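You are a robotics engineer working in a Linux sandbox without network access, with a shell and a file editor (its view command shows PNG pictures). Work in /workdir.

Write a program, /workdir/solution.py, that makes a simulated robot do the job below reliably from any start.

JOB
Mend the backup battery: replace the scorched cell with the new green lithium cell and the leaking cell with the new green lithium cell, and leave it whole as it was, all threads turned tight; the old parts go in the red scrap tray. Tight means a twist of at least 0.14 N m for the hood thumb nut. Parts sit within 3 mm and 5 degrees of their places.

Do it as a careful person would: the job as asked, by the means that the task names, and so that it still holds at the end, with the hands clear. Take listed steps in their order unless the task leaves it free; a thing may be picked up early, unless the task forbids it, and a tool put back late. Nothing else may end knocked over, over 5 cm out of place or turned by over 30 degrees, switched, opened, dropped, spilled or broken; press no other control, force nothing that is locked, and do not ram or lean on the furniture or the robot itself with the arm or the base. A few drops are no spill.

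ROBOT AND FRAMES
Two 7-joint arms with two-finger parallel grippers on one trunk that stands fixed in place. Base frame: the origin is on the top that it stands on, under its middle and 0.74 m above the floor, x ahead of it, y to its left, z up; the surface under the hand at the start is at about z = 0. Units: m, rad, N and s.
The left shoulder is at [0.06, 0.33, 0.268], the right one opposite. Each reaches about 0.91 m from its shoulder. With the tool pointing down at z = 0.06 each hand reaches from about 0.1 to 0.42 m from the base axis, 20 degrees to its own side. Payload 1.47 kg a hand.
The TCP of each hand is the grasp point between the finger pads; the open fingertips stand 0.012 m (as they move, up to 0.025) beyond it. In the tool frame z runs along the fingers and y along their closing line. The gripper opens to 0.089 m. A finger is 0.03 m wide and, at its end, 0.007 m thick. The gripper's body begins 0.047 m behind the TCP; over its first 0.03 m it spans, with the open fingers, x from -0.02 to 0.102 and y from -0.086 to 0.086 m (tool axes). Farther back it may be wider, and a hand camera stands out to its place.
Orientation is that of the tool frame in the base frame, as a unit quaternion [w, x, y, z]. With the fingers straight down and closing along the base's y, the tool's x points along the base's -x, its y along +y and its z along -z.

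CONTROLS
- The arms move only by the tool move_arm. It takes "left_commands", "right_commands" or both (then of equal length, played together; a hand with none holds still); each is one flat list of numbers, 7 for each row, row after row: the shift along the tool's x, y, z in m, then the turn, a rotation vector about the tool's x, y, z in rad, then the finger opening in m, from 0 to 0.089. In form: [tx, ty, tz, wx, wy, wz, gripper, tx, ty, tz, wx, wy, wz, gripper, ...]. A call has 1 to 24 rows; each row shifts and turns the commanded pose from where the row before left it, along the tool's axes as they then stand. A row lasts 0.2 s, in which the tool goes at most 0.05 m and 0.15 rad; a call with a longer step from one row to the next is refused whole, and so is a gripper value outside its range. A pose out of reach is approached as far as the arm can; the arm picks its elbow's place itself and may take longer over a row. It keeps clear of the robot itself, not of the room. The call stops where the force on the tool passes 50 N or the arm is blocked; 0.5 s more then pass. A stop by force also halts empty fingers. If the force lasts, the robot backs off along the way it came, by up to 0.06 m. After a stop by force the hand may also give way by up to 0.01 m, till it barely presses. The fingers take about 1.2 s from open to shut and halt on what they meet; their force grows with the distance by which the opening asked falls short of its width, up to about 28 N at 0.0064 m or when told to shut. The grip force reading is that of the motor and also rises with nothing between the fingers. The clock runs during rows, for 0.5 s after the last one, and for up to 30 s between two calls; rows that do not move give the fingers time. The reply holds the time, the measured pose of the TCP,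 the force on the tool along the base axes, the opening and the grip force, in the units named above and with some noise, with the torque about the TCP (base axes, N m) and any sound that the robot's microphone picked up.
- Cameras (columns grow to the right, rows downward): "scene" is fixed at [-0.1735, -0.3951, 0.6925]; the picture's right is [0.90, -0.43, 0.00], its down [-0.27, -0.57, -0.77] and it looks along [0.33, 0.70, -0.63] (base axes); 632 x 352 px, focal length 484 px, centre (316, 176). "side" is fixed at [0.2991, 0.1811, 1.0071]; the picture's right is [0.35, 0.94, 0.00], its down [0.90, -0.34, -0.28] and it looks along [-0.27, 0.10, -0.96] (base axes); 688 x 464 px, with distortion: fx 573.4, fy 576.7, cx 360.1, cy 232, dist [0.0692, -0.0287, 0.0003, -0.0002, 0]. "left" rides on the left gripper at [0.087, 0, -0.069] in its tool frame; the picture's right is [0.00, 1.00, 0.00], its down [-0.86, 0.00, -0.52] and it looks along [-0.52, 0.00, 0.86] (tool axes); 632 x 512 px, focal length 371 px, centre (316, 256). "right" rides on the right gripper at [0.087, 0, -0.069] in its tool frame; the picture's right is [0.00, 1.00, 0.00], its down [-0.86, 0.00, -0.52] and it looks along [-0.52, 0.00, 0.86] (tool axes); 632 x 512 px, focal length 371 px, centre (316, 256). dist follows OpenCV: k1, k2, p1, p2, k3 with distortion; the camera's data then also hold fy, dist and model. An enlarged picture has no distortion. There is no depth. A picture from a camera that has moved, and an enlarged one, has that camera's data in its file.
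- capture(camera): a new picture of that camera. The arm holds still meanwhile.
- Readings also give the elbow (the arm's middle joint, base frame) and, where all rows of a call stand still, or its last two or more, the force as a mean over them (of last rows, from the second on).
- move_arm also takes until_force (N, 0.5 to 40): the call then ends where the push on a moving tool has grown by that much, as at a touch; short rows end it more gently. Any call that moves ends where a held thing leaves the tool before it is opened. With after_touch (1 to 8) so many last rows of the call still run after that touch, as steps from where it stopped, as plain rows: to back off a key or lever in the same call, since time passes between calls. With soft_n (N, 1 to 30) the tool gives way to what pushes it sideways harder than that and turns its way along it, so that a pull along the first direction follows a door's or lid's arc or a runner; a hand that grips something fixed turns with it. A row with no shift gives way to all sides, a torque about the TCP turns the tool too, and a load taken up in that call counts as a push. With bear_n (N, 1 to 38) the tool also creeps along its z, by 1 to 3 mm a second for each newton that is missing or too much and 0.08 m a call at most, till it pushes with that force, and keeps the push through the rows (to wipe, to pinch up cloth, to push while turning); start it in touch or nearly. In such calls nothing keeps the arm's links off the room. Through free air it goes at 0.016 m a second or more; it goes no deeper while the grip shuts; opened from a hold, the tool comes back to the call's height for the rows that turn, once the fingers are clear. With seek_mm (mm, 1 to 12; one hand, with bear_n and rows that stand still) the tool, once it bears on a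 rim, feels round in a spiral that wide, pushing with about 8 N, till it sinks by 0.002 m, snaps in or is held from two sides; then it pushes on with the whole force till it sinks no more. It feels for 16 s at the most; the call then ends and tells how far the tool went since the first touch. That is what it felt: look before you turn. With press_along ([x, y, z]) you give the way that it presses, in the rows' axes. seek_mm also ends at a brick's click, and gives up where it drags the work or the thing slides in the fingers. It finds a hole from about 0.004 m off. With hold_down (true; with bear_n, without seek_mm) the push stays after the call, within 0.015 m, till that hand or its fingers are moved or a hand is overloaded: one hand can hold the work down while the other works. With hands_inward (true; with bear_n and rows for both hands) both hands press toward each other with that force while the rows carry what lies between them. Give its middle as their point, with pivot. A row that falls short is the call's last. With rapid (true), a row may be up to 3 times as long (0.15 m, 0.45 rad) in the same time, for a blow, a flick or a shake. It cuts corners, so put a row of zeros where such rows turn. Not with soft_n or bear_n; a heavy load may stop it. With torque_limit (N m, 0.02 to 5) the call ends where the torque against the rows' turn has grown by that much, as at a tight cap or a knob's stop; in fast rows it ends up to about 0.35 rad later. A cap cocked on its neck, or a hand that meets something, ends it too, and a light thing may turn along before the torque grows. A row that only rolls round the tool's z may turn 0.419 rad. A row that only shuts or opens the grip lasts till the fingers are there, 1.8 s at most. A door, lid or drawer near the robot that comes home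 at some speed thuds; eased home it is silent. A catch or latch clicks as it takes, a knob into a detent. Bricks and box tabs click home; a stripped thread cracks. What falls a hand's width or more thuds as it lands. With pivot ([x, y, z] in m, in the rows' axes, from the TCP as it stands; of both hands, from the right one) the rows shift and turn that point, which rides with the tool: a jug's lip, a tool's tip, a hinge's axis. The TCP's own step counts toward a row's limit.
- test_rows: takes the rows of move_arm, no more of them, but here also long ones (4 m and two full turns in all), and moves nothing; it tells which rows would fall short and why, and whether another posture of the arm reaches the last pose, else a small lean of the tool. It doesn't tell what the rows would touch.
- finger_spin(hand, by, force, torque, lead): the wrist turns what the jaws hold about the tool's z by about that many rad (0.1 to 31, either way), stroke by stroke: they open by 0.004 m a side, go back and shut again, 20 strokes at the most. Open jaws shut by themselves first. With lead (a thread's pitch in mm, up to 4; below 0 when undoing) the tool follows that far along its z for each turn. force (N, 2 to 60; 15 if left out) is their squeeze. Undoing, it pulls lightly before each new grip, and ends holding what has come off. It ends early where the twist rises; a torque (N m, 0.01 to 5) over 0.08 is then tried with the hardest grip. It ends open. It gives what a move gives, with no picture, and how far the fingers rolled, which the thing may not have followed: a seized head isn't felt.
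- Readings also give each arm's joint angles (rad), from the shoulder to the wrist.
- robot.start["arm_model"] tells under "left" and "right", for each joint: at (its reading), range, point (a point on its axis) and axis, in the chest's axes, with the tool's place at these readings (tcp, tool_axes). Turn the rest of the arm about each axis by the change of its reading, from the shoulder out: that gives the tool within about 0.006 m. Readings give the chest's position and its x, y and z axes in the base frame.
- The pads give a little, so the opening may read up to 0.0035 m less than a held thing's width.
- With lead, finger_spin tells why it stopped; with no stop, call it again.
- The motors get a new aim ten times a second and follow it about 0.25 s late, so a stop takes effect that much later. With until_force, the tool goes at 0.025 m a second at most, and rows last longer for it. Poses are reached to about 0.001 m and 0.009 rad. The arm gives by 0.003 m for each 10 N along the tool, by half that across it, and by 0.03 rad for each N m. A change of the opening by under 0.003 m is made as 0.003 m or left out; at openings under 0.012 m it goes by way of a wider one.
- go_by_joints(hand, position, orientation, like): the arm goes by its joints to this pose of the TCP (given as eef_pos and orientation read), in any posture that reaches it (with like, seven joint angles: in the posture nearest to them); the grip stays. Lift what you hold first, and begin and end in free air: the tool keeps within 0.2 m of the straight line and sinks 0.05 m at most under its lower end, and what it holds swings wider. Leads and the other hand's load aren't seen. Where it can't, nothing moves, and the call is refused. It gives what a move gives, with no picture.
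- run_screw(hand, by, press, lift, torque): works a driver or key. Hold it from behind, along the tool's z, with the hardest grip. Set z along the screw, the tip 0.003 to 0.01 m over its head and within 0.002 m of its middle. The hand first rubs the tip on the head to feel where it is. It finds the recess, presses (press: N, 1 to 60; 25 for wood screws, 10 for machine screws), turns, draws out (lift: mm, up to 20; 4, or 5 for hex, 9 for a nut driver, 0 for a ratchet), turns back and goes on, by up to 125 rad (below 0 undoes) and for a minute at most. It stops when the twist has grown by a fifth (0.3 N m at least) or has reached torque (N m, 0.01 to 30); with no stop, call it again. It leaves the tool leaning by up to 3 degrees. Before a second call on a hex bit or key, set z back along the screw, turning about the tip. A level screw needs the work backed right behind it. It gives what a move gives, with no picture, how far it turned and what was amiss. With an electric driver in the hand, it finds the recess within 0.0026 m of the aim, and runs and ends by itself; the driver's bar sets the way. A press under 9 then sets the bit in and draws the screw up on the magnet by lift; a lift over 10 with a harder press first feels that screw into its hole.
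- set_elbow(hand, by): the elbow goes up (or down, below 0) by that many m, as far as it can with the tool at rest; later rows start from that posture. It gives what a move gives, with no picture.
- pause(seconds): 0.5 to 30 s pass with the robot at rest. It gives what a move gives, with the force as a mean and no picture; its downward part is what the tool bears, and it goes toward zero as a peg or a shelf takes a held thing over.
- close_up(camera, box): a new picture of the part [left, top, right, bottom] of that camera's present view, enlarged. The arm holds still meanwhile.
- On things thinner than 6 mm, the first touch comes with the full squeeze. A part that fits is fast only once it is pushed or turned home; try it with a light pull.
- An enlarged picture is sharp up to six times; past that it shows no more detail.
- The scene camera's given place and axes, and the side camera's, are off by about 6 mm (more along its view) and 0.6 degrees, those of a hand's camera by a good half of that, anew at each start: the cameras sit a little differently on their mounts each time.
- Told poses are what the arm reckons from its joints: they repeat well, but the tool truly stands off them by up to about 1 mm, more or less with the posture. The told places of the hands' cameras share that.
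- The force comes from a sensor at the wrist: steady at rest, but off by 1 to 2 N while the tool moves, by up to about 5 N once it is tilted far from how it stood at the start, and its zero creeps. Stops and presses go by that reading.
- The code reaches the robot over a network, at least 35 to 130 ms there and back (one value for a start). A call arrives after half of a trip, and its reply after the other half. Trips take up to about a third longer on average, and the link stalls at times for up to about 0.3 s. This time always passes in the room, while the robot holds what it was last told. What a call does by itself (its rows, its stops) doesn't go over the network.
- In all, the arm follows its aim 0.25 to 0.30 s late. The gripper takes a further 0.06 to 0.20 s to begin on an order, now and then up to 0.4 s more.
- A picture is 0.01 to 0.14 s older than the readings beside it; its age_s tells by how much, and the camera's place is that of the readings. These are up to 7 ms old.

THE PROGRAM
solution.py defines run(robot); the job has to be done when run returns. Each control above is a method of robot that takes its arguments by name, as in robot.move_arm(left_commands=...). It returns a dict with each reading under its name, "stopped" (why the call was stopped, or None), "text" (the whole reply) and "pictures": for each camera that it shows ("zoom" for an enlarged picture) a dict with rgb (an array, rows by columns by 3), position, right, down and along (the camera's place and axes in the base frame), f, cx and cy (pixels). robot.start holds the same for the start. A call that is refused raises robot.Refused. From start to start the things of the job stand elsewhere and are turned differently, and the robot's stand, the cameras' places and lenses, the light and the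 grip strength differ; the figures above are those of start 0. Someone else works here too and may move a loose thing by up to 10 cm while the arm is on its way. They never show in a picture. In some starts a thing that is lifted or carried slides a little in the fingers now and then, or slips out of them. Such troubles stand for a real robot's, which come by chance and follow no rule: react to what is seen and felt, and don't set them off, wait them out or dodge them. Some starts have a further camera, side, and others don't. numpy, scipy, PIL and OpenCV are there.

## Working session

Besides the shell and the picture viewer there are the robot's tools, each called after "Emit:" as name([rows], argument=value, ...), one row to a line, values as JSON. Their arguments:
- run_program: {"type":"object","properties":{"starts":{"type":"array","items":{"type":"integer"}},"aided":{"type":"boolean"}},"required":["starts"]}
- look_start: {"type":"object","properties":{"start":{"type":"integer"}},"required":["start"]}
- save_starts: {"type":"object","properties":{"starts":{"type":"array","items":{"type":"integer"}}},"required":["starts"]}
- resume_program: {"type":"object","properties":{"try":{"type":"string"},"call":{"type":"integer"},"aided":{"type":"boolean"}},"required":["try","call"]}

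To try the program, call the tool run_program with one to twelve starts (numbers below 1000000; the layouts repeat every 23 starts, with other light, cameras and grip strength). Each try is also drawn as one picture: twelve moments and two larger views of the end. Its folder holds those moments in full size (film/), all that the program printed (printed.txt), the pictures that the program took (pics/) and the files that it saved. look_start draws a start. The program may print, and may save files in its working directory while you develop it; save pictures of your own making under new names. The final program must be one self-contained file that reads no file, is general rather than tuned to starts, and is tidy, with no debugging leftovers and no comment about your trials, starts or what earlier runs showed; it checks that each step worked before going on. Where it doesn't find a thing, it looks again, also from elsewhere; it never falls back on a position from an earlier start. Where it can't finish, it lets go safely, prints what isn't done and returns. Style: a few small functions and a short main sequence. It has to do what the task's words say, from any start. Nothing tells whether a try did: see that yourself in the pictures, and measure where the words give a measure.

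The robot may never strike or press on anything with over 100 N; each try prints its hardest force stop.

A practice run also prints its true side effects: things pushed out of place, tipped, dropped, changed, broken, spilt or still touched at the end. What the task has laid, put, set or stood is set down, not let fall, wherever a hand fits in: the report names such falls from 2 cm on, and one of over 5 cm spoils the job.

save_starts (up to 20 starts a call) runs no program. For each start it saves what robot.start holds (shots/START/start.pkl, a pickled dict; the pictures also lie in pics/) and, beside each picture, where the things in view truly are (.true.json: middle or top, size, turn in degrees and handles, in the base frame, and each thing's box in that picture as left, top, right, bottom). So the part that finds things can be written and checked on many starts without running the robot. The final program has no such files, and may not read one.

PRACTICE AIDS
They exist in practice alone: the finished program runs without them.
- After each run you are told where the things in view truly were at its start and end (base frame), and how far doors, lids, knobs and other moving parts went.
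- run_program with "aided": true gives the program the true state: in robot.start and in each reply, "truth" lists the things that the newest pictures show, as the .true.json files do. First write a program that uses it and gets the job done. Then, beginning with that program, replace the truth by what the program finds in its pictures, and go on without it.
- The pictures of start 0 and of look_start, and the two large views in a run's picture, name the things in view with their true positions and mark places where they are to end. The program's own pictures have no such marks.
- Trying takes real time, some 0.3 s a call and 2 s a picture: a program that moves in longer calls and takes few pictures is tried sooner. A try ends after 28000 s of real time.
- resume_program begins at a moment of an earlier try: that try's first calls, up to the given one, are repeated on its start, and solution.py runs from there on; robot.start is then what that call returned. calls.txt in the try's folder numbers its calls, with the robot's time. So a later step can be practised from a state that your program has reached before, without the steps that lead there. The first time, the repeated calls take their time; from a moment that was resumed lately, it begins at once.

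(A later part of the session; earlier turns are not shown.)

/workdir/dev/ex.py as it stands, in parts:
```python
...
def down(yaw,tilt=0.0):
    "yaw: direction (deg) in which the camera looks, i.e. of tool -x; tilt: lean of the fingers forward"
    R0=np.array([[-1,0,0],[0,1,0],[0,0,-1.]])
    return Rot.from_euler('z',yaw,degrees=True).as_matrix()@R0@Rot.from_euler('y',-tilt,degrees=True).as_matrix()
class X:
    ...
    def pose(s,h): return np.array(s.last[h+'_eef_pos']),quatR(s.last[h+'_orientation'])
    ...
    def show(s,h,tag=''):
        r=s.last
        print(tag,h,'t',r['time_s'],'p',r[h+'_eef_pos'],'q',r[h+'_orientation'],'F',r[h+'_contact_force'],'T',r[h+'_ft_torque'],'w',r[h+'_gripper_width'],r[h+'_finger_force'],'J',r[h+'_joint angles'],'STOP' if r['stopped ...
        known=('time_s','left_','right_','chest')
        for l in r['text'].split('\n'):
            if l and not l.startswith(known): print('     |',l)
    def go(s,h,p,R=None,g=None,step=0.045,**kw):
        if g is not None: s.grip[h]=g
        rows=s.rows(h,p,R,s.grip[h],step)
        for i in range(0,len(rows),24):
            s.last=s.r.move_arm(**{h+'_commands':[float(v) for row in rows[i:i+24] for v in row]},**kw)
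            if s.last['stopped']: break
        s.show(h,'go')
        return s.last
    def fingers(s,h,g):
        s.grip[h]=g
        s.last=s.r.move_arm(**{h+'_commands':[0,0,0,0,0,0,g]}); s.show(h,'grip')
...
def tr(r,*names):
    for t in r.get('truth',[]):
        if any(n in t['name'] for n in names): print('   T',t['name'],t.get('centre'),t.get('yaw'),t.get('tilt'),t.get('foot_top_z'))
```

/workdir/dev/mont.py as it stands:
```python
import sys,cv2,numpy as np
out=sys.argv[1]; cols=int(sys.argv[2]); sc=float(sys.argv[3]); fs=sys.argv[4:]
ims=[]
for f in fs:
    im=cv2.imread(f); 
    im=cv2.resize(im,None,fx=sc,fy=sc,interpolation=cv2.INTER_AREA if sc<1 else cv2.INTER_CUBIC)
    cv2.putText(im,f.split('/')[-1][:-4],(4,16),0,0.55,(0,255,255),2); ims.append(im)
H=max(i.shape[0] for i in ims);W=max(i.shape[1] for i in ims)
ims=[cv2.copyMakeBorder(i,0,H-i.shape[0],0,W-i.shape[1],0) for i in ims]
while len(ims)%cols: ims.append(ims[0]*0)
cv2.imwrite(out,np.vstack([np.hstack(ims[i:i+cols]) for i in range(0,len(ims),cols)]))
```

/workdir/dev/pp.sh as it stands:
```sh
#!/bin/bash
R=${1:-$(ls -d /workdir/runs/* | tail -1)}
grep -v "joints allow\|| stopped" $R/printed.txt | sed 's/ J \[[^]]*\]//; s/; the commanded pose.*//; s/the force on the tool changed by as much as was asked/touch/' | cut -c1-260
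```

Emit:
resume_program(try="006_start10", call=88, aided=true)

```text
start 10: the program ran to its end; ended at 499 s after 24 calls; force stops 0; side effects: bb board is still touched; picture: runs/007_start10/film.png
truly, at the start (base frame, m): backup battery base middle [0.278, 0.198, 0.054], turned -88.0 degrees; green lithium cell middle [0.276, 0.243, 0.043], turned -88.0 degrees; green lithium cell middle [0.232, 0.414, 0.033], turned 15.0 degrees; green lithium cell middle [0.279, 0.183, 0.043], turned -88.0 degrees; green lithium cell middle [0.183, 0.368, 0.033], turned 21.0 degrees; red contact board middle [0.278, 0.198, 0.083], turned -88.0 degrees; grey battery hood middle [0.278, 0.198, 0.082], turned -88.0 degrees; hood thumb nut middle [0.275, 0.272, 0.1], turned -88.0 degrees; hood thumb nut middle [0.281, 0.124, 0.1], turned -88.0 degrees; scorched cell middle [0.277, 0.213, 0.043], turned -88.0 degrees; leaking cell middle [0.28, 0.153, 0.043], turned -88.0 degrees; red scrap tray top [0.197, 0.024, 0.004], turned 101.0 degrees; blue cloth middle [0.43, 0.525, 0.022], its own corners [[0.35, 0.565, 0.009], [0.375, 0.535, 0.001], [0.477, 0.426, 0.001], [0.423, 0.607, 0.006]], 21% lying open; battery leaflet middle [0.491, 0.161, 0.133], turned -98.0 degrees; new cell holder middle [0.166, 0.469, 0.01], turned -98.0 degrees; teal t-shirt middle [0.479, -0.183, 0.035], its own corners (two of the hem, then the upper outer ends) [[0.56, -0.187, 0.002], [0.484, -0.206, 0.001], [0.463, -0.084, 0.001], [0.54, -0.256, 0.003]], the middle of its top edge [0.387, -0.13, 0.002], 17% lying open
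truly, at the end (base frame, m): backup battery base middle [0.277, 0.198, 0.054], turned -86.0 degrees; green lithium cell middle [0.274, 0.243, 0.043], turned -86.0 degrees; green lithium cell middle [0.232, 0.414, 0.033], turned 15.0 degrees; green lithium cell middle [0.278, 0.183, 0.043], turned -86.0 degrees; green lithium cell middle [0.183, 0.368, 0.033], turned 21.0 degrees; red contact board middle [0.329, 0.33, 0.19], turned -86.0 degrees; grey battery hood middle [0.22, 0.6, 0.012], turned 0.0 degrees; hood thumb nut middle [0.34, 0.33, 0.007], turned -22.0 degrees; hood thumb nut middle [0.33, 0.04, 0.007], turned -47.0 degrees; scorched cell middle [0.276, 0.213, 0.043], turned -86.0 degrees; leaking cell middle [0.28, 0.153, 0.043], turned -86.0 degrees; red scrap tray top [0.197, 0.024, 0.004], turned 101.0 degrees; six pole terminal middle [0.188, 0.302, 0.011], turned -92.0 degrees; battery leaflet middle [0.491, 0.161, 0.133], turned -98.0 degrees; blue cloth middle [0.43, 0.525, 0.022], its own corners [[0.35, 0.565, 0.009], [0.375, 0.535, 0.001], [0.477, 0.426, 0.001], [0.423, 0.607, 0.006]], 21% lying open; new cell holder middle [0.166, 0.469, 0.01], turned -98.0 degrees
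0.0703 0.1 J [0.117, -0.564, 0.365, 2.834, 0.375, 1.0, 0.531]  
     | left joints allow a turn about the tool's z of: [4.887, -3.142]
go left t 490.4 p [0.2774, 0.1984, 0.1301] q [-0.001, 0.68, 0.733, -0.001] F [0.1, 0.4, -0.2] T [-0.08, 0.02, -0.02] w 0.0552 0.0 J [-0.11, -0.805, 0.696, 2.873, 0.574, 1.025, 1.737]  
     | left joints allow a turn about the tool's z of: [6.109, -1.745]
go left t 491.2 p [0.2763, 0.1982, 0.0935] q [-0.003, 0.681, 0.732, 0.001] F [0.1, 0.6, -0.1] T [-0.09, 0.03, -0.01] w 0.0552 0.1 J [-0.112, -0.695, 0.777, 2.927, 0.628, 0.862, 1.735]  
     | left joints allow a turn about the tool's z of: [6.109, -1.571]
grip left t 493.3 p [0.2763, 0.1983, 0.0938] q [-0.001, 0.681, 0.732, 0.001] F [0.1, 0.5, 0.2] T [-0.07, 0.04, -0.02] w 0.0379 26.9 J [-0.11, -0.698, 0.775, 2.929, 0.63, 0.86, 1.733]  
     | left joints allow a turn about the tool's z of: [6.109, -1.571]
go left t 495.8 p [0.2774, 0.1981, 0.1356] q [0.0, 0.684, 0.729, 0.002] F [0.0, 0.5, -0.7] T [-0.09, 0.0, -0.02] w 0.0379 27.2 J [-0.103, -0.82, 0.682, 2.866, 0.56, 1.044, 1.735]  
     | left joints allow a turn about the tool's z of: [6.109, -1.745]
   T backup battery base [0.277, 0.198, 0.054] -86.0 0 [0.0, 0.107]
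   T red contact board [0.277, 0.198, 0.125] -87.0 0 [0.117, 0.133]
   T grey battery hood [0.22, 0.6, 0.012] 0.0 0 [0.0, 0.023]
   T hood thumb nut [0.34, 0.33, 0.007] -22.0 0 [0.0, 0.013]
   T hood thumb nut [0.33, 0.04, 0.007] -47.0 0 [0.0, 0.013]
go left t 496.7 p [0.2771, 0.1988, 0.1699] q [0.002, 0.681, 0.732, -0.001] F [0.0, 0.6, -0.6] T [-0.1, 0.01, -0.01] w 0.0379 26.8 J [-0.108, -0.888, 0.613, 2.805, 0.508, 1.173, 1.742]  
     | left joints allow a turn about the tool's z of: [6.283, -1.745]
go left t 497.7 p [0.3258, 0.1979, 0.1692] q [0.0, 0.681, 0.733, -0.001] F [0.3, 0.5, -0.8] T [-0.09, 0.03, -0.02] w 0.0379 27.1 J [-0.232, -0.672, 0.66, 2.69, 0.456, 1.061, 1.721]  
     | left joints allow a turn about the tool's z of: [6.109, -1.745]
   T backup battery base [0.277, 0.198, 0.054] -86.0 0 [0.0, 0.107]
   T red contact board [0.326, 0.197, 0.158] -86.0 1 [0.15, 0.167]
   T grey battery hood [0.22, 0.6, 0.012] 0.0 0 [0.0, 0.023]
   T hood thumb nut [0.34, 0.33, 0.007] -22.0 0 [0.0, 0.013]
go left t 499.3 p [0.3293, 0.3304, 0.2009] q [-0.001, 0.681, 0.732, -0.001] F [0.2, 0.3, -0.8] T [-0.06, 0.02, -0.02] w 0.0379 27.0 J [-0.387, -0.742, 0.344, 2.71, 0.251, 1.157, 1.41]  
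     | left joints allow a turn about the tool's z of: [5.934, -2.618]
```

```bash
cd /workdir; dev/pp.sh | head -8;  R=$(ls -d /workdir/runs/* | tail -1); python3 dev/mont.py /tmp/a.png 3 0.95 $(ls $R/pics/*.png | tail -7 | grep -v XX)
```

```text
go left t 471.7 p [0.2981, 0.4502, 0.2005] q [0.003, 0.695, 0.719, -0.001] F [0.4, 0.5, -0.4] T [-0.09, 0.06, -0.01] w 0.0524 26.0  
go left t 474.5 p [0.2208, 0.5994, 0.202] q [0.0, 0.002, 1.0, 0.004] F [0.2, 0.3, -0.6] T [-0.05, 0.04, -0.01] w 0.0524 25.9  
go left t 475.9 p [0.2199, 0.6001, 0.0398] q [-0.002, -0.003, 1.0, 0.001] F [-0.1, 0.3, -0.6] T [-0.07, -0.01, -0.02] w 0.0524 26.3  
go left t 478.0 p [0.2202, 0.6003, 0.0291] q [-0.002, -0.003, 1.0, 0.0] F [0.3, 0.6, -0.4] T [-0.09, 0.05, -0.01] w 0.0524 25.5 STOP stopped in row 7 (left hand): touch
grip left t 479.2 p [0.2202, 0.6003, 0.029] q [-0.002, -0.003, 1.0, 0.0] F [0.2, 0.4, -0.1] T [-0.07, 0.03, -0.02] w 0.0703 0.0  
go left t 480.7 p [0.2181, 0.5996, 0.1997] q [0.003, 0.003, 1.0, 0.001] F [0.2, 0.5, -0.5] T [-0.09, 0.04, -0.02] w 0.0703 0.1  
go left t 483.1 p [0.3315, 0.4002, 0.2011] q [-0.001, 0.5, 0.866, -0.002] F [0.1, 0.4, -0.1] T [-0.09, 0.01, 0.0] w 0.0703 0.2  
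go left t 484.8 p [0.2765, 0.1985, 0.1702] q [0.001, 0.682, 0.731, 0.001] F [0.4, 0.4, 0.1] T [-0.07, 0.05, -0.02] w 0.0703 0.1  
```

View /tmp/a.png

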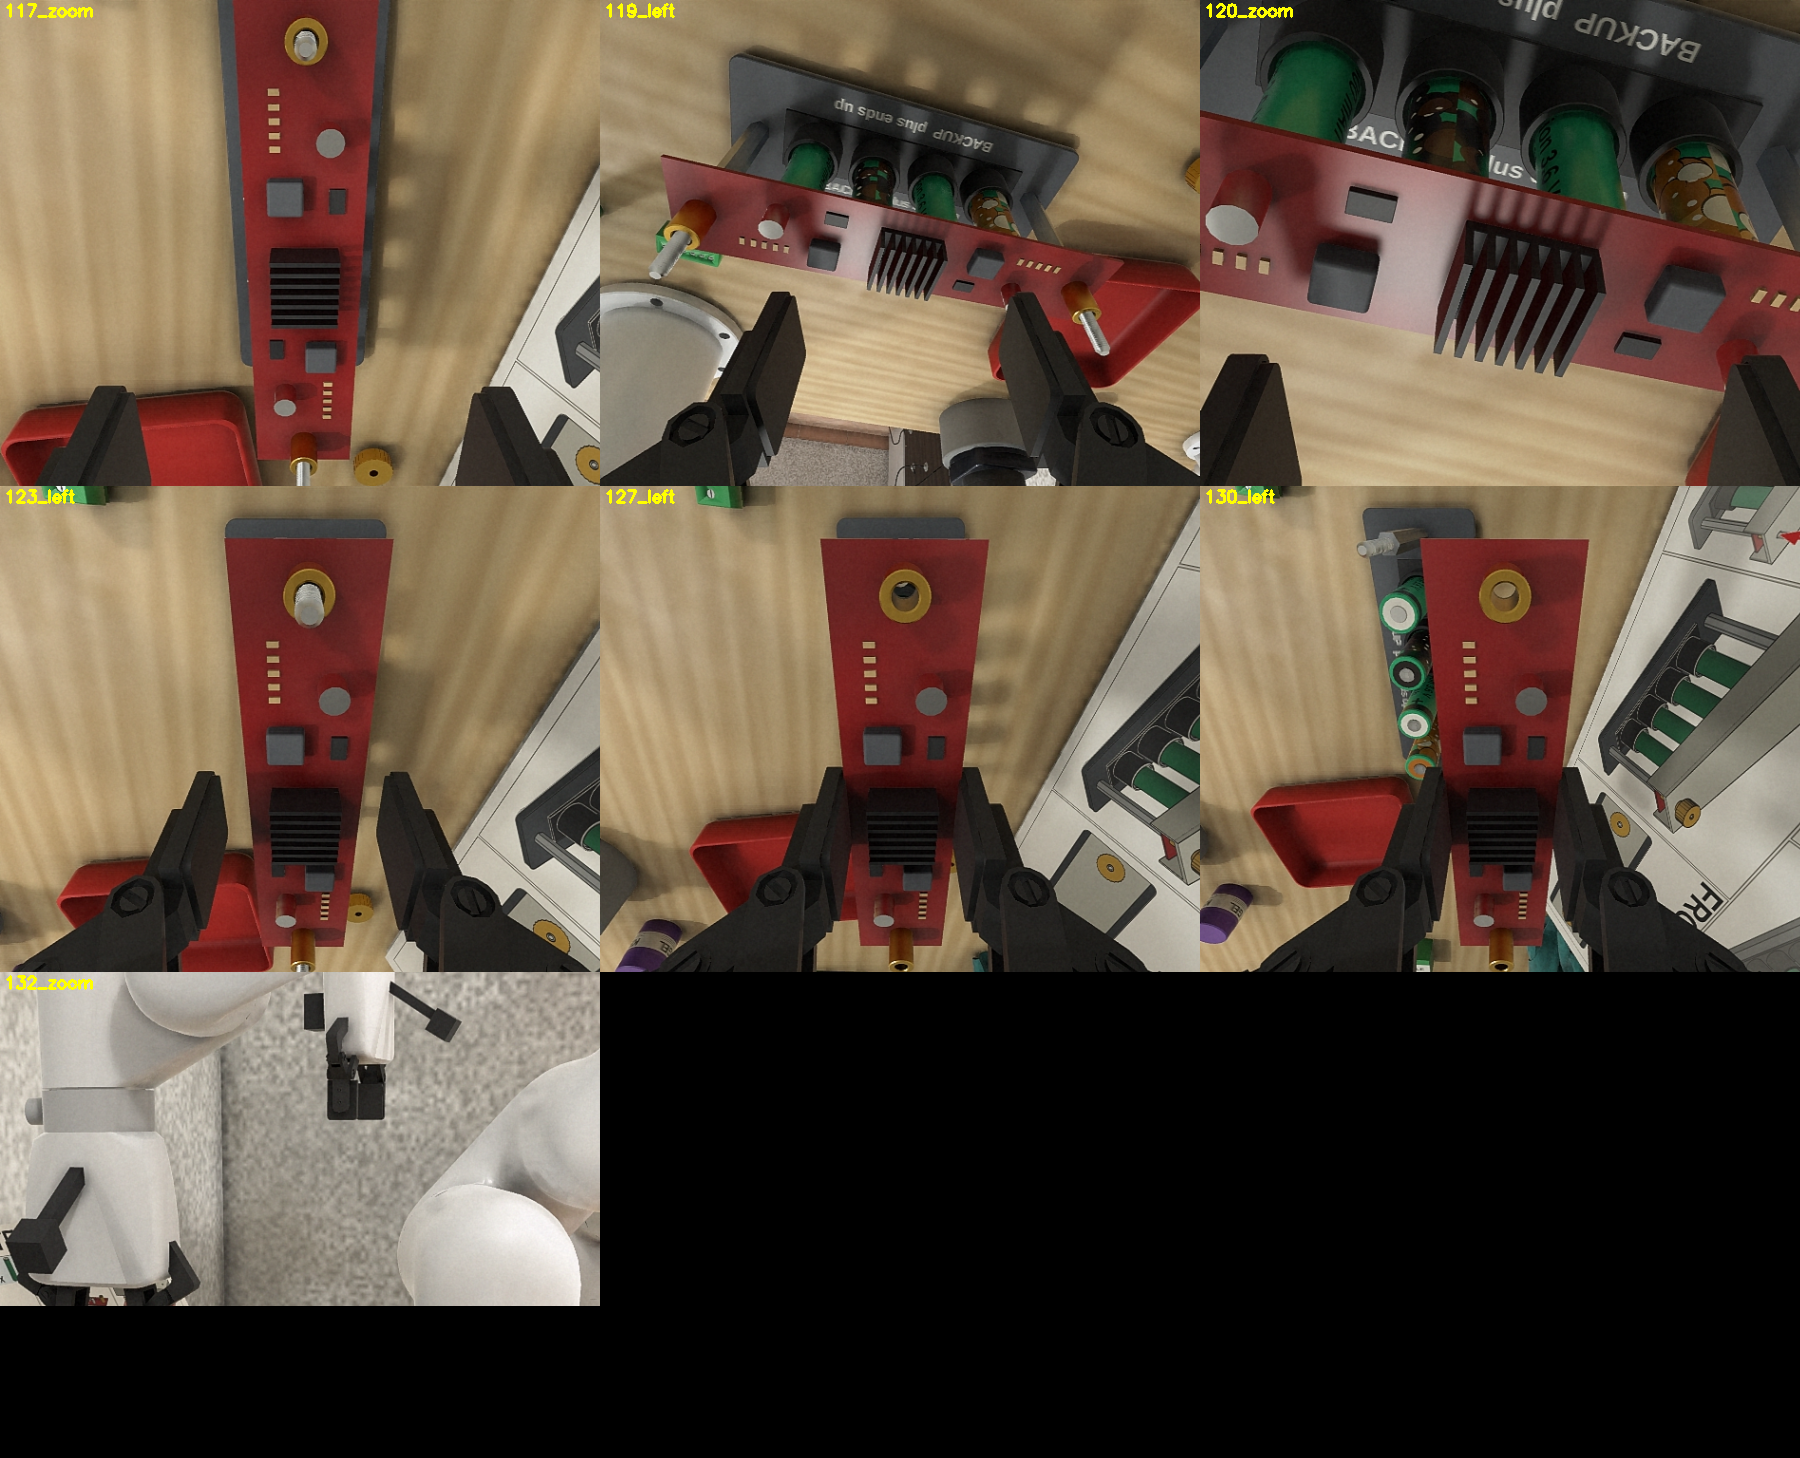

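```bash
cd /workdir; grep -n "490.4" runs/007_start10/calls.txt; sed -i '1a _log=open("log.txt","w")\nimport builtins\ndef print(*a,**k): builtins.print(*a,file=_log,flush=True)' dev/ex.py; sed -i 's#\$R/printed.txt#$R/log.txt#' dev/pp.sh; cat > solution.py <<'E'
import sys,os
sys.path.insert(0,'/workdir/dev')
from ex import *
def zoom(robot,h,box=[166,230,466,473]): return robot.close_up(camera=h,box=box)
def run(robot):
    x=X(robot); L='left'; x.grip[L]=0.04
    x.go(L,[0.277,0.198,0.104],down(274))
    x.fingers(L,0.0)
    x.go(L,[0.277,0.198,0.145],down(274),step=0.005); tr(robot.capture(camera=L),'board')
    x.go(L,[0.30,0.33,0.2],down(274))
    x.go(L,[0.40,0.37,0.2],down(330))
    x.go(L,[0.30,0.52,0.2],down(360))
    x.go(L,[0.30,0.52,0.2],down(300))
    x.go(L,[0.29,0.47,0.06],down(280))
    x.go(L,[0.29,0.47,0.035],down(280))
    x.go(L,[0.29,0.47,0.02],down(280),step=0.002,until_force=2)
    x.fingers(L,0.036)
    x.go(L,[0.29,0.47,0.17],down(280)); tr(robot.capture(camera=L),'board')
    x.go(L,[0.277,0.198,0.17],down(274),0.034); robot.capture(camera=L); zoom(robot,L,[166,80,466,373])
    x.go(L,[0.28,0.153,0.13],down(274),0.034)
    x.go(L,[0.28,0.153,0.078],down(274),0.034); robot.capture(camera=L)
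    x.fingers(L,0.0)
    for z in (0.08,0.083,0.09,0.11): x.go(L,[0.28,0.153,z],down(274),step=0.002)
    tr(robot.capture(camera=L),'leak','base')
    x.go(L,[0.28,0.153,0.19],down(274))
    x.go(L,[0.28,0.17,0.19],down(274)); robot.capture(camera=L)
    x.go(L,[0.197,0.044,0.19],down(230))
    x.go(L,[0.197,0.044,0.08],down(230))
    x.go(L,[0.197,0.044,0.06],down(230),step=0.002,until_force=2)
    x.fingers(L,0.034)
    x.go(L,[0.197,0.044,0.19],down(230)); tr(robot.capture(camera=L),'leak','base')
E
```

```text
102:102 490.4 s move_arm
```

Emit:
resume_program(try="007_start10", call=102, aided=true)

```text
start 10: the program ran to its end; ended at 532 s after 35 calls; force stops 0; side effects: none; picture: runs/008_start10/film.png
truly, at the start (base frame, m): backup battery base middle [0.278, 0.198, 0.054], turned -88.0 degrees; green lithium cell middle [0.276, 0.243, 0.043], turned -88.0 degrees; green lithium cell middle [0.232, 0.414, 0.033], turned 15.0 degrees; green lithium cell middle [0.279, 0.183, 0.043], turned -88.0 degrees; green lithium cell middle [0.183, 0.368, 0.033], turned 21.0 degrees; red contact board middle [0.278, 0.198, 0.083], turned -88.0 degrees; grey battery hood middle [0.278, 0.198, 0.082], turned -88.0 degrees; hood thumb nut middle [0.275, 0.272, 0.1], turned -88.0 degrees; hood thumb nut middle [0.281, 0.124, 0.1], turned -88.0 degrees; scorched cell middle [0.277, 0.213, 0.043], turned -88.0 degrees; leaking cell middle [0.28, 0.153, 0.043], turned -88.0 degrees; red scrap tray top [0.197, 0.024, 0.004], turned 101.0 degrees; blue cloth middle [0.43, 0.525, 0.022], its own corners [[0.35, 0.565, 0.009], [0.375, 0.535, 0.001], [0.477, 0.426, 0.001], [0.423, 0.607, 0.006]], 21% lying open; battery leaflet middle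 [0.491, 0.161, 0.133], turned -98.0 degrees; new cell holder middle [0.166, 0.469, 0.01], turned -98.0 degrees; teal t-shirt middle [0.479, -0.183, 0.035], its own corners (two of the hem, then the upper outer ends) [[0.56, -0.187, 0.002], [0.484, -0.206, 0.001], [0.463, -0.084, 0.001], [0.54, -0.256, 0.003]], the middle of its top edge [0.387, -0.13, 0.002], 17% lying open
truly, at the end (base frame, m): backup battery base middle [0.277, 0.198, 0.054], turned -86.0 degrees; green lithium cell middle [0.274, 0.243, 0.043], turned -86.0 degrees; green lithium cell middle [0.232, 0.414, 0.033], turned 15.0 degrees; green lithium cell middle [0.278, 0.183, 0.043], turned -86.0 degrees; green lithium cell middle [0.183, 0.368, 0.033], turned 21.0 degrees; red contact board middle [0.289, 0.47, 0.008], turned -80.0 degrees; grey battery hood middle [0.22, 0.6, 0.012], turned 0.0 degrees; hood thumb nut middle [0.34, 0.33, 0.007], turned -22.0 degrees; hood thumb nut middle [0.33, 0.04, 0.007], turned -47.0 degrees; scorched cell middle [0.276, 0.213, 0.043], turned -86.0 degrees; leaking cell middle [0.197, 0.044, 0.037], turned -130.0 degrees; red scrap tray top [0.197, 0.024, 0.004], turned 101.0 degrees; red scrap tray middle [0.197, 0.024, 0.014], turned -79.0 degrees; purple gel jar middle [0.048, -0.098, 0.023], turned -11.0 degrees; relay box middle [0.228, -0.198, 0.013], turned -90.0 degrees; six pole terminal middle [0.188, 0.302, 0.011], turned -92.0 degrees
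```

```bash
cd /workdir; dev/pp.sh | sed 's/ q \[[^]]*\]//' | grep -v "^go.*F \[-\?0\.., -\?0\.., -\?0\..\] T [^S]*$";  R=$(ls -d /workdir/runs/* | tail -1); tail -1 $R/calls.txt; python3 dev/mont.py /tmp/a.png 4 0.75 $(ls $R/pics/*.png | tail -8 | grep -v XX)
```

```text
grip left t 492.7 p [0.2769, 0.1986, 0.1039] F [0.1, 0.7, -0.1] T [-0.09, 0.03, -0.02] w 0.0221 27.6  
   T red contact board [0.277, 0.197, 0.125] -86.0 0 [0.117, 0.133]
go left t 508.0 p [0.2897, 0.4707, 0.0323] F [0.4, 0.4, 0.0] T [-0.09, 0.01, -0.01] w 0.0221 27.6 STOP stopped in row 4 (left hand): touch
grip left t 509.2 p [0.2897, 0.4707, 0.0322] F [0.3, 0.3, -0.1] T [-0.06, 0.05, -0.02] w 0.036 0.0  
   T red contact board [0.289, 0.47, 0.008] -80.0 0 [0.0, 0.016]
grip left t 516.8 p [0.2802, 0.1528, 0.0783] F [0.1, 0.1, 0.2] T [-0.07, -0.01, -0.01] w 0.0184 27.2  
go left t 518.7 p [0.2804, 0.1533, 0.0821] F [1.5, -1.1, -0.7] T [-0.2, -0.11, -0.01] w 0.0184 28.6  
   T backup battery base [0.277, 0.198, 0.054] -86.0 0 [0.0, 0.107]
   T leaking cell [0.279, 0.153, 0.074] -86.0 1 [0.041, 0.107]
go left t 529.7 p [0.1973, 0.0439, 0.0723] F [-0.2, 0.5, 0.7] T [-0.06, 0.02, 0.0] w 0.0184 27.5 STOP stopped in row 6 (left hand): touch
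grip left t 530.9 p [0.1973, 0.0439, 0.0722] F [0.1, 0.4, 0.0] T [-0.06, 0.0, 0.0] w 0.034 0.0  
   T backup battery base [0.277, 0.198, 0.054] -86.0 0 [0.0, 0.107]
   T leaking cell [0.197, 0.044, 0.037] -130.0 0 [0.004, 0.069]
137 532.2 s capture
```

View /tmp/a.png

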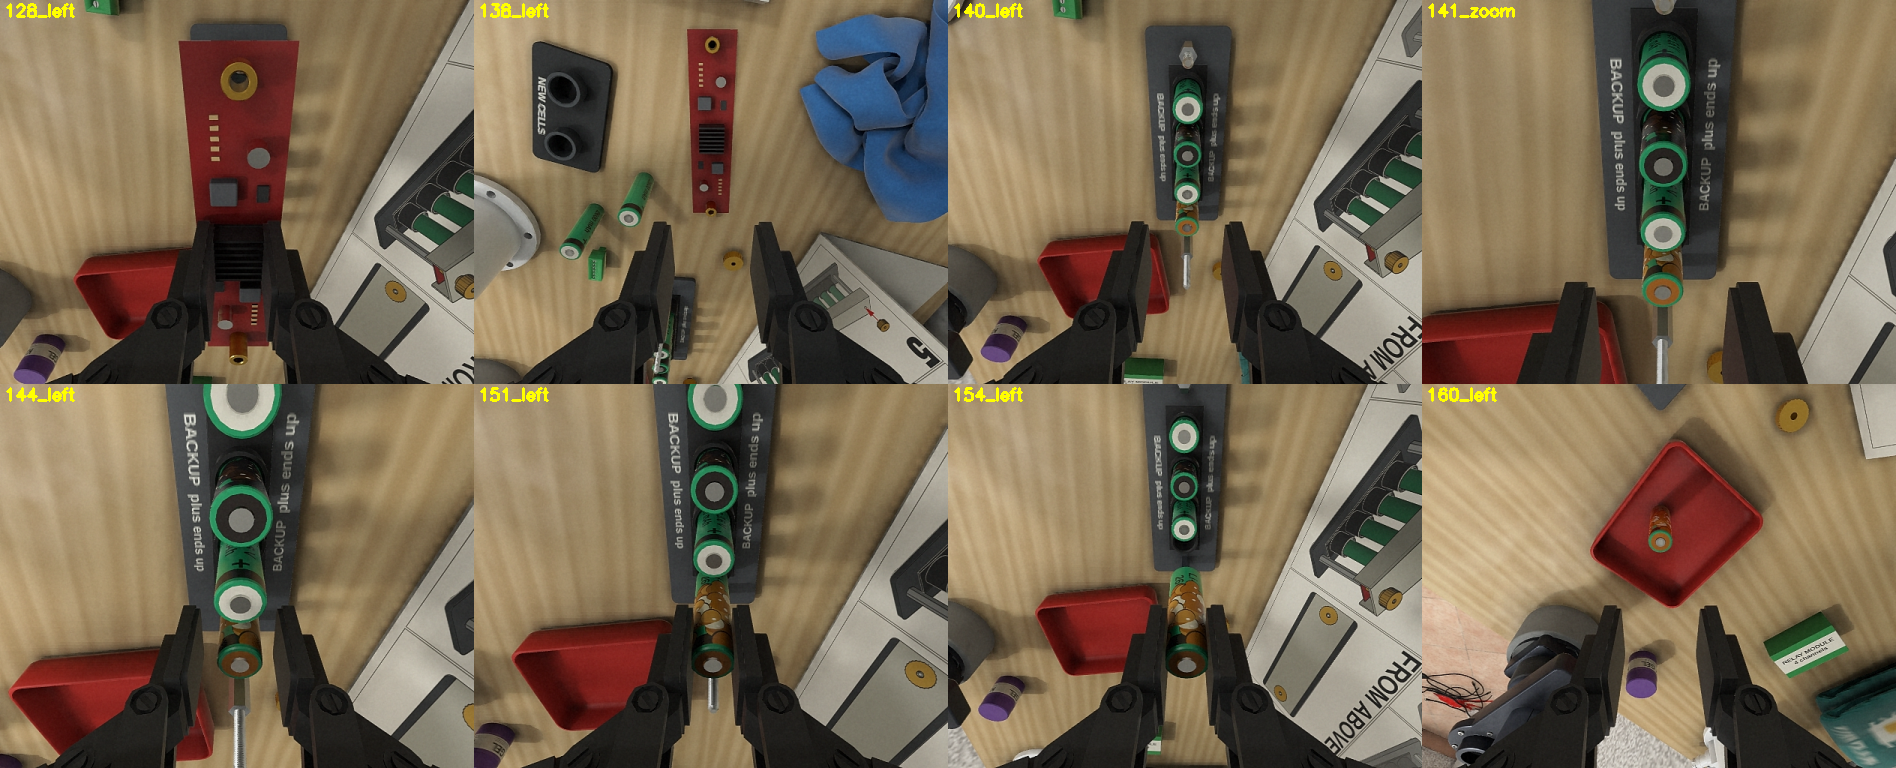

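```bash
cd /workdir; cat >> dev/ex.py <<'E'
def fine(x,h,p,R,n=3):
    p=np.array(p)
    x.go(h,p,R)
    for i in range(n):
        p0,R0=x.pose(h); e=p-p0; w=Rot.from_matrix(R0.T@R).as_rotvec()
        if np.abs(e).max()<0.00025 and np.abs(w).max()<0.003: break
        x.last=x.r.move_arm(**{h+'_commands':[float(v) for v in [*(R0.T@e*0.8),*(w*0.8),x.grip[h]]]})
    x.show(h,'fine%d'%i)
def lower(x,h,d,f=3,**kw):
    n=min(24,int(np.ceil(d/0.002)))
    x.last=x.r.move_arm(**{h+'_commands':[0,0,d/n,0,0,0,x.grip[h]]*n},until_force=f,**kw); x.show(h,'LOWER'); return x.last
def rise(x,h,d):
    n=min(24,int(np.ceil(d/0.01)))
    x.last=x.r.move_arm(**{h+'_commands':[0,0,-d/n,0,0,0,x.grip[h]]*n}); x.show(h,'rise'); return x.last
E
cat > solution.py <<'E'
import sys,os
sys.path.insert(0,'/workdir/dev')
from ex import *
def zoom(robot,h,box=[166,230,466,473]): return robot.close_up(camera=h,box=box)
def run(robot):
    x=X(robot); L='left'; x.grip[L]=0.034
    x.go(L,[0.3,0.3,0.19],down(270))
    for s in [1]*6+[-1]*6:
        x.last=robot.move_arm(left_commands=[0,0.0002*s,0,0,0,0,0.034]); print('STEP',s,x.last['left_eef_pos'],x.last['left_orientation'])
    for s in [1]*5+[-1]*5:
        x.last=robot.move_arm(left_commands=[0.0002*s,0,0,0,0,0,0.034]); print('STEP',s,x.last['left_eef_pos'],x.last['left_orientation'])
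    x.go(L,[0.232,0.414,0.15],down(270))
    fine(x,L,[0.232,0.414,0.068],down(270))
    x.fingers(L,0)
    x.go(L,[0.232,0.414,0.19],down(270))
    x.go(L,[0.28,0.153,0.19],down(274))
    x.go(L,[0.28,0.153,0.12],down(274)); robot.capture(camera=L)
    for dx in (0.0025,0.0015,0.001,0.0005,0,-0.0005,-0.001,-0.0015,-0.0025,0):
        fine(x,L,[0.28+dx,0.153,0.105],down(274))
        lower(x,L,0.03); tr(robot.capture(camera=L),'base')
        if dx!=0 or x.last['time_s']<600: rise(x,L,0.105-x.pose(L)[0][2])
E
```

```text
(no output)
```

Emit:
resume_program(try="008_start10", call=137, aided=true)

```text
start 10: the program ran to its end; ended at 632 s after 102 calls; force stops 0; side effects: bb cell1 is still touched; picture: runs/009_start10/film.png
truly, at the start (base frame, m): backup battery base middle [0.278, 0.198, 0.054], turned -88.0 degrees; green lithium cell middle [0.276, 0.243, 0.043], turned -88.0 degrees; green lithium cell middle [0.232, 0.414, 0.033], turned 15.0 degrees; green lithium cell middle [0.279, 0.183, 0.043], turned -88.0 degrees; green lithium cell middle [0.183, 0.368, 0.033], turned 21.0 degrees; red contact board middle [0.278, 0.198, 0.083], turned -88.0 degrees; grey battery hood middle [0.278, 0.198, 0.082], turned -88.0 degrees; hood thumb nut middle [0.275, 0.272, 0.1], turned -88.0 degrees; hood thumb nut middle [0.281, 0.124, 0.1], turned -88.0 degrees; scorched cell middle [0.277, 0.213, 0.043], turned -88.0 degrees; leaking cell middle [0.28, 0.153, 0.043], turned -88.0 degrees; red scrap tray top [0.197, 0.024, 0.004], turned 101.0 degrees; blue cloth middle [0.43, 0.525, 0.022], its own corners [[0.35, 0.565, 0.009], [0.375, 0.535, 0.001], [0.477, 0.426, 0.001], [0.423, 0.607, 0.006]], 21% lying open; battery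 leaflet middle [0.491, 0.161, 0.133], turned -98.0 degrees; new cell holder middle [0.166, 0.469, 0.01], turned -98.0 degrees; teal t-shirt middle [0.479, -0.183, 0.035], its own corners (two of the hem, then the upper outer ends) [[0.56, -0.187, 0.002], [0.484, -0.206, 0.001], [0.463, -0.084, 0.001], [0.54, -0.256, 0.003]], the middle of its top edge [0.387, -0.13, 0.002], 17% lying open
truly, at the end (base frame, m): backup battery base middle [0.277, 0.198, 0.054], turned -86.0 degrees; green lithium cell middle [0.274, 0.243, 0.043], turned -86.0 degrees; green lithium cell middle [0.28, 0.153, 0.059], turned 19.0 degrees; green lithium cell middle [0.278, 0.183, 0.043], turned -86.0 degrees; green lithium cell middle [0.183, 0.368, 0.033], turned 21.0 degrees; red contact board middle [0.291, 0.469, 0.008], turned -80.0 degrees; grey battery hood middle [0.22, 0.6, 0.012], turned 0.0 degrees; hood thumb nut middle [0.34, 0.33, 0.007], turned -22.0 degrees; hood thumb nut middle [0.33, 0.04, 0.007], turned -47.0 degrees; scorched cell middle [0.276, 0.213, 0.043], turned -86.0 degrees; leaking cell middle [0.197, 0.043, 0.037], turned -139.0 degrees; red scrap tray top [0.197, 0.024, 0.004], turned 101.0 degrees; red scrap tray middle [0.197, 0.024, 0.014], turned -79.0 degrees; six pole terminal middle [0.188, 0.302, 0.011], turned -92.0 degrees; battery leaflet middle [0.491, 0.161, 0.133], turned -98.0 degrees; new cell holder middle [0.166, 0.469, 0.01], turned -98.0 degrees
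```

```bash
cd /workdir; dev/pp.sh |  grep  "STEP\|LOWER\|fine\|  T " | sed 's/ T \[.*w / w /';  R=$(ls -d /workdir/runs/* | tail -1); tail -4 $R/calls.txt
```

```text
STEP 1 [0.3006, 0.3003, 0.192] [-0.002, 0.705, 0.709, 0.002]
STEP 1 [0.3005, 0.3003, 0.192] [-0.002, 0.705, 0.709, 0.002]
STEP 1 [0.3005, 0.3003, 0.192] [-0.002, 0.705, 0.709, 0.002]
STEP 1 [0.3005, 0.3003, 0.192] [-0.002, 0.705, 0.709, 0.002]
STEP 1 [0.3005, 0.3003, 0.192] [-0.002, 0.705, 0.709, 0.002]
STEP 1 [0.3005, 0.3003, 0.192] [-0.002, 0.705, 0.709, 0.002]
STEP -1 [0.3005, 0.3003, 0.192] [-0.002, 0.705, 0.709, 0.002]
STEP -1 [0.3005, 0.3003, 0.192] [-0.002, 0.705, 0.709, 0.002]
STEP -1 [0.3005, 0.3003, 0.192] [-0.002, 0.705, 0.709, 0.002]
STEP -1 [0.3005, 0.3003, 0.192] [-0.002, 0.705, 0.709, 0.002]
STEP -1 [0.3005, 0.3003, 0.192] [-0.002, 0.705, 0.709, 0.002]
STEP -1 [0.3005, 0.3003, 0.192] [-0.002, 0.705, 0.709, 0.002]
STEP 1 [0.3005, 0.3003, 0.192] [-0.002, 0.705, 0.709, 0.002]
STEP 1 [0.3005, 0.3003, 0.192] [-0.002, 0.705, 0.709, 0.002]
STEP 1 [0.2999, 0.3013, 0.192] [-0.002, 0.705, 0.709, 0.002]
STEP 1 [0.2999, 0.3012, 0.192] [-0.002, 0.705, 0.709, 0.002]
STEP 1 [0.3, 0.3012, 0.192] [-0.002, 0.705, 0.709, 0.002]
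STEP -1 [0.2999, 0.3012, 0.192] [-0.002, 0.705, 0.709, 0.002]
STEP -1 [0.3, 0.3012, 0.192] [-0.002, 0.705, 0.709, 0.002]
STEP -1 [0.3, 0.3012, 0.192] [-0.002, 0.705, 0.709, 0.002]
STEP -1 [0.3, 0.3012, 0.192] [-0.002, 0.705, 0.709, 0.002]
STEP -1 [0.3005, 0.3002, 0.1918] [-0.002, 0.705, 0.709, 0.002]
fine2 left t 558.9 p [0.2318, 0.4143, 0.0687] q [0.004, 0.708, 0.706, -0.001] F [0.1, 0.2, 0.1] w 0.0336 0.0  
fine2 left t 567.8 p [0.2818, 0.1524, 0.1049] q [-0.004, 0.682, 0.731, 0.001] F [0.0, 0.2, -0.5] w 0.0175 27.7  
LOWER left t 569.7 p [0.2819, 0.1531, 0.0957] q [-0.004, 0.682, 0.731, 0.001] F [-0.6, 0.3, -0.1] w 6 (left hand): touch
   T backup battery base [0.277, 0.198, 0.054] -86.0 0 [0.0, 0.107]
fine2 left t 574.0 p [0.2813, 0.1531, 0.1047] q [0.001, 0.683, 0.731, -0.001] F [0.1, 0.1, -0.3] w 0.0175 27.7  
LOWER left t 575.8 p [0.2811, 0.153, 0.0956] q [0.001, 0.683, 0.731, -0.001] F [-0.5, 0.4, 0.0] w 6 (left hand): touch
   T backup battery base [0.277, 0.198, 0.054] -86.0 0 [0.0, 0.107]
fine2 left t 580.0 p [0.2806, 0.1535, 0.105] q [-0.001, 0.681, 0.732, 0.001] F [-0.1, 0.3, -0.5] w 0.0175 27.8  
LOWER left t 582.0 p [0.2811, 0.1533, 0.0953] q [-0.001, 0.681, 0.732, 0.0] F [-0.7, 0.6, -0.2] w 7 (left hand): touch
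   T backup battery base [0.277, 0.198, 0.054] -86.0 0 [0.0, 0.107]
fine2 left t 586.3 p [0.2805, 0.1532, 0.1055] q [0.003, 0.685, 0.729, -0.002] F [0.0, 0.4, -0.5] w 0.0175 28.0  
LOWER left t 590.0 p [0.2803, 0.1536, 0.0788] q [0.003, 0.685, 0.729, -0.002] F [-0.4, 0.5, 0.4] w 15 (left hand): touch
   T backup battery base [0.277, 0.198, 0.054] -86.0 0 [0.0, 0.107]
fine2 left t 594.6 p [0.2808, 0.153, 0.1052] q [-0.001, 0.681, 0.732, 0.0] F [-0.1, 0.3, -0.5] w 0.0175 27.8  
LOWER left t 598.3 p [0.2804, 0.1535, 0.0787] q [-0.001, 0.681, 0.732, 0.0] F [-0.2, 0.5, 0.2] w 15 (left hand): touch
   T backup battery base [0.277, 0.198, 0.054] -86.0 0 [0.0, 0.107]
fine2 left t 602.9 p [0.2795, 0.1527, 0.1046] q [-0.001, 0.681, 0.732, 0.0] F [-0.2, 0.3, -0.5] w 0.0175 28.1  
LOWER left t 606.6 p [0.2797, 0.1534, 0.0786] q [-0.001, 0.681, 0.732, 0.0] F [-0.6, 0.5, 0.7] w 15 (left hand): touch
   T backup battery base [0.277, 0.198, 0.054] -86.0 0 [0.0, 0.107]
fine2 left t 611.2 p [0.2794, 0.1536, 0.1049] q [0.003, 0.681, 0.732, -0.002] F [-0.3, 0.3, -0.4] w 0.0175 27.6  
LOWER left t 613.3 p [0.2795, 0.1538, 0.0947] q [0.003, 0.681, 0.732, -0.002] F [0.1, 0.8, -0.6] w 7 (left hand): touch
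   T backup battery base [0.277, 0.198, 0.054] -86.0 0 [0.0, 0.107]
fine2 left t 617.7 p [0.2786, 0.153, 0.1054] q [0.0, 0.682, 0.732, 0.001] F [-0.3, 0.3, -0.3] w 0.0175 28.3  
LOWER left t 619.6 p [0.2786, 0.1528, 0.0958] q [-0.001, 0.681, 0.732, 0.001] F [0.3, 1.1, 0.3] w 7 (left hand): touch
   T backup battery base [0.277, 0.198, 0.054] -86.0 0 [0.0, 0.107]
fine2 left t 623.9 p [0.2781, 0.1529, 0.1045] q [-0.001, 0.681, 0.732, 0.001] F [-0.3, 0.2, -0.4] w 0.0175 28.3  
LOWER left t 625.8 p [0.2787, 0.1528, 0.0958] q [-0.001, 0.681, 0.732, 0.001] F [0.4, 0.9, 0.2] w 6 (left hand): touch
   T backup battery base [0.277, 0.198, 0.054] -86.0 0 [0.0, 0.107]
fine2 left t 630.0 p [0.2804, 0.1527, 0.1055] q [-0.001, 0.681, 0.732, -0.001] F [-0.3, 0.2, -0.4] w 0.0175 28.3  
LOWER left t 632.0 p [0.2805, 0.1531, 0.095] q [-0.001, 0.681, 0.732, -0.001] F [-0.3, 0.2, -0.4] w 7 (left hand): touch
   T backup battery base [0.277, 0.198, 0.054] -86.0 0 [0.0, 0.107]
236 629.2 s move_arm
237 630.0 s move_arm
238 632.0 s move_arm
239 632.1 s capture
```

```bash
cd /workdir; grep "fine\|LOWER" runs/009_start10/log.txt | sed 's/ q .* J / J /; s/STOP.*//' | head -12; grep -n "56[0-9]\.[0-9] s" runs/009_start10/calls.txt | tr '\n' ';'; ls runs/009_start10/pics | tail -3
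```

```text
fine2 left t 558.9 p [0.2318, 0.4143, 0.0687] J [0.337, -1.349, -1.159, 3.094, -1.145, 1.363, 1.859]  
fine2 left t 567.8 p [0.2818, 0.1524, 0.1049] J [1.063, -0.471, -0.426, 2.841, -0.279, 0.761, 2.524]  
LOWER left t 569.7 p [0.2819, 0.1531, 0.0957] J [1.061, -0.442, -0.431, 2.854, -0.278, 0.721, 2.517] 
fine2 left t 574.0 p [0.2813, 0.1531, 0.1047] J [1.051, -0.48, -0.419, 2.852, -0.276, 0.75, 2.519]  
LOWER left t 575.8 p [0.2811, 0.153, 0.0956] J [1.051, -0.45, -0.424, 2.862, -0.274, 0.71, 2.513] 
fine2 left t 580.0 p [0.2806, 0.1535, 0.105] J [1.042, -0.48, -0.407, 2.852, -0.271, 0.757, 2.519]  
LOWER left t 582.0 p [0.2811, 0.1533, 0.0953] J [1.042, -0.443, -0.412, 2.861, -0.267, 0.714, 2.513] 
fine2 left t 586.3 p [0.2805, 0.1532, 0.1055] J [1.035, -0.487, -0.401, 2.857, -0.265, 0.75, 2.505]  
LOWER left t 590.0 p [0.2803, 0.1536, 0.0788] J [1.033, -0.393, -0.415, 2.889, -0.258, 0.627, 2.492] 
fine2 left t 594.6 p [0.2808, 0.153, 0.1052] J [1.018, -0.475, -0.377, 2.85, -0.25, 0.754, 2.505]  
LOWER left t 598.3 p [0.2804, 0.1535, 0.0787] J [1.018, -0.382, -0.391, 2.882, -0.243, 0.632, 2.492] 
fine2 left t 602.9 p [0.2795, 0.1527, 0.1046] J [1.002, -0.473, -0.356, 2.855, -0.236, 0.75, 2.498]  
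166:166 560.3 s move_arm;167:167 561.5 s move_arm;168:168 563.4 s move_arm;169:169 564.4 s move_arm;170:170 564.5 s capture;171:171 565.3 s move_arm;172:172 566.2 s move_arm;173:173 567.0 s move_arm;174:174 567.8 s move_arm;175:175 569.7 s move_arm;176:176 569.8 s capture;259_left.png
266_left.json
266_left.png
```

```bash
cd /workdir; cat > solution.py <<'E'
import sys,os
sys.path.insert(0,'/workdir/dev')
from ex import *
def run(robot):
    x=X(robot); L='left'; x.grip[L]=0.0
    def st(d,tag):
        x.last=robot.move_arm(left_commands=[*d,0,0,0,0.0]); print('STEP',tag,x.last['left_eef_pos'],x.last['left_orientation'],x.last['left_joint angles'])
    for s in [1]*10+[-1]*10: st([0,0.0004*s,0],'y%d'%s)
    for s in [1]*8+[-1]*8: st([0,0,-0.0004*s],'z%d'%s)
    for k in range(4):
        st([0,0,-0.02],'up'); st([0,0,0.02],'dn')
E
```

```text
(no output)
```

Emit:
resume_program(try="009_start10", call=170, aided=true)

```text
start 10: the program ran to its end; ended at 601 s after 44 calls; force stops 0; side effects: bb cell1 is still touched; picture: runs/010_start10/film.png
truly, at the start (base frame, m): backup battery base middle [0.278, 0.198, 0.054], turned -88.0 degrees; green lithium cell middle [0.276, 0.243, 0.043], turned -88.0 degrees; green lithium cell middle [0.232, 0.414, 0.033], turned 15.0 degrees; green lithium cell middle [0.279, 0.183, 0.043], turned -88.0 degrees; green lithium cell middle [0.183, 0.368, 0.033], turned 21.0 degrees; red contact board middle [0.278, 0.198, 0.083], turned -88.0 degrees; grey battery hood middle [0.278, 0.198, 0.082], turned -88.0 degrees; hood thumb nut middle [0.275, 0.272, 0.1], turned -88.0 degrees; hood thumb nut middle [0.281, 0.124, 0.1], turned -88.0 degrees; scorched cell middle [0.277, 0.213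, 0.043], turned -88.0 degrees; leaking cell middle [0.28, 0.153, 0.043], turned -88.0 degrees; red scrap tray top [0.197, 0.024, 0.004], turned 101.0 degrees; blue cloth middle [0.43, 0.525, 0.022], its own corners [[0.35, 0.565, 0.009], [0.375, 0.535, 0.001], [0.477, 0.426, 0.001], [0.423, 0.607, 0.006]], 21% lying open; battery leaflet middle [0.491, 0.161, 0.133], turned -98.0 degrees; new cell holder middle [0.166, 0.469, 0.01], turned -98.0 degrees; teal t-shirt middle [0.479, -0.183, 0.035], its own corners (two of the hem, then the upper outer ends) [[0.56, -0.187, 0.002], [0.484, -0.206, 0.001], [0.463, -0.084, 0.001], [0.54, -0.256, 0.003]], the middle of its top edge [0.387, -0.13, 0.002], 17% lying open
truly, at the end (base frame, m): backup battery base middle [0.277, 0.198, 0.054], turned -86.0 degrees; green lithium cell middle [0.274, 0.243, 0.043], turned -86.0 degrees; green lithium cell middle [0.281, 0.154, 0.085], turned 19.0 degrees; green lithium cell middle [0.278, 0.183, 0.043], turned -86.0 degrees; green lithium cell middle [0.183, 0.368, 0.033], turned 21.0 degrees; red contact board middle [0.291, 0.469, 0.008], turned -80.0 degrees; grey battery hood middle [0.22, 0.6, 0.012], turned 0.0 degrees; hood thumb nut middle [0.34, 0.33, 0.007], turned -22.0 degrees; hood thumb nut middle [0.33, 0.04, 0.007], turned -47.0 degrees; scorched cell middle [0.276, 0.213, 0.043], turned -86.0 degrees; leaking cell middle [0.197, 0.043, 0.037], turned -139.0 degrees; red scrap tray top [0.197, 0.024, 0.004], turned 101.0 degrees; red scrap tray middle [0.197, 0.024, 0.014], turned -79.0 degrees; six pole terminal middle [0.188, 0.302, 0.011], turned -92.0 degrees; battery leaflet middle [0.491, 0.161, 0.133], turned -98.0 degrees; new cell holder middle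 [0.166, 0.469, 0.01], turned -98.0 degrees
```

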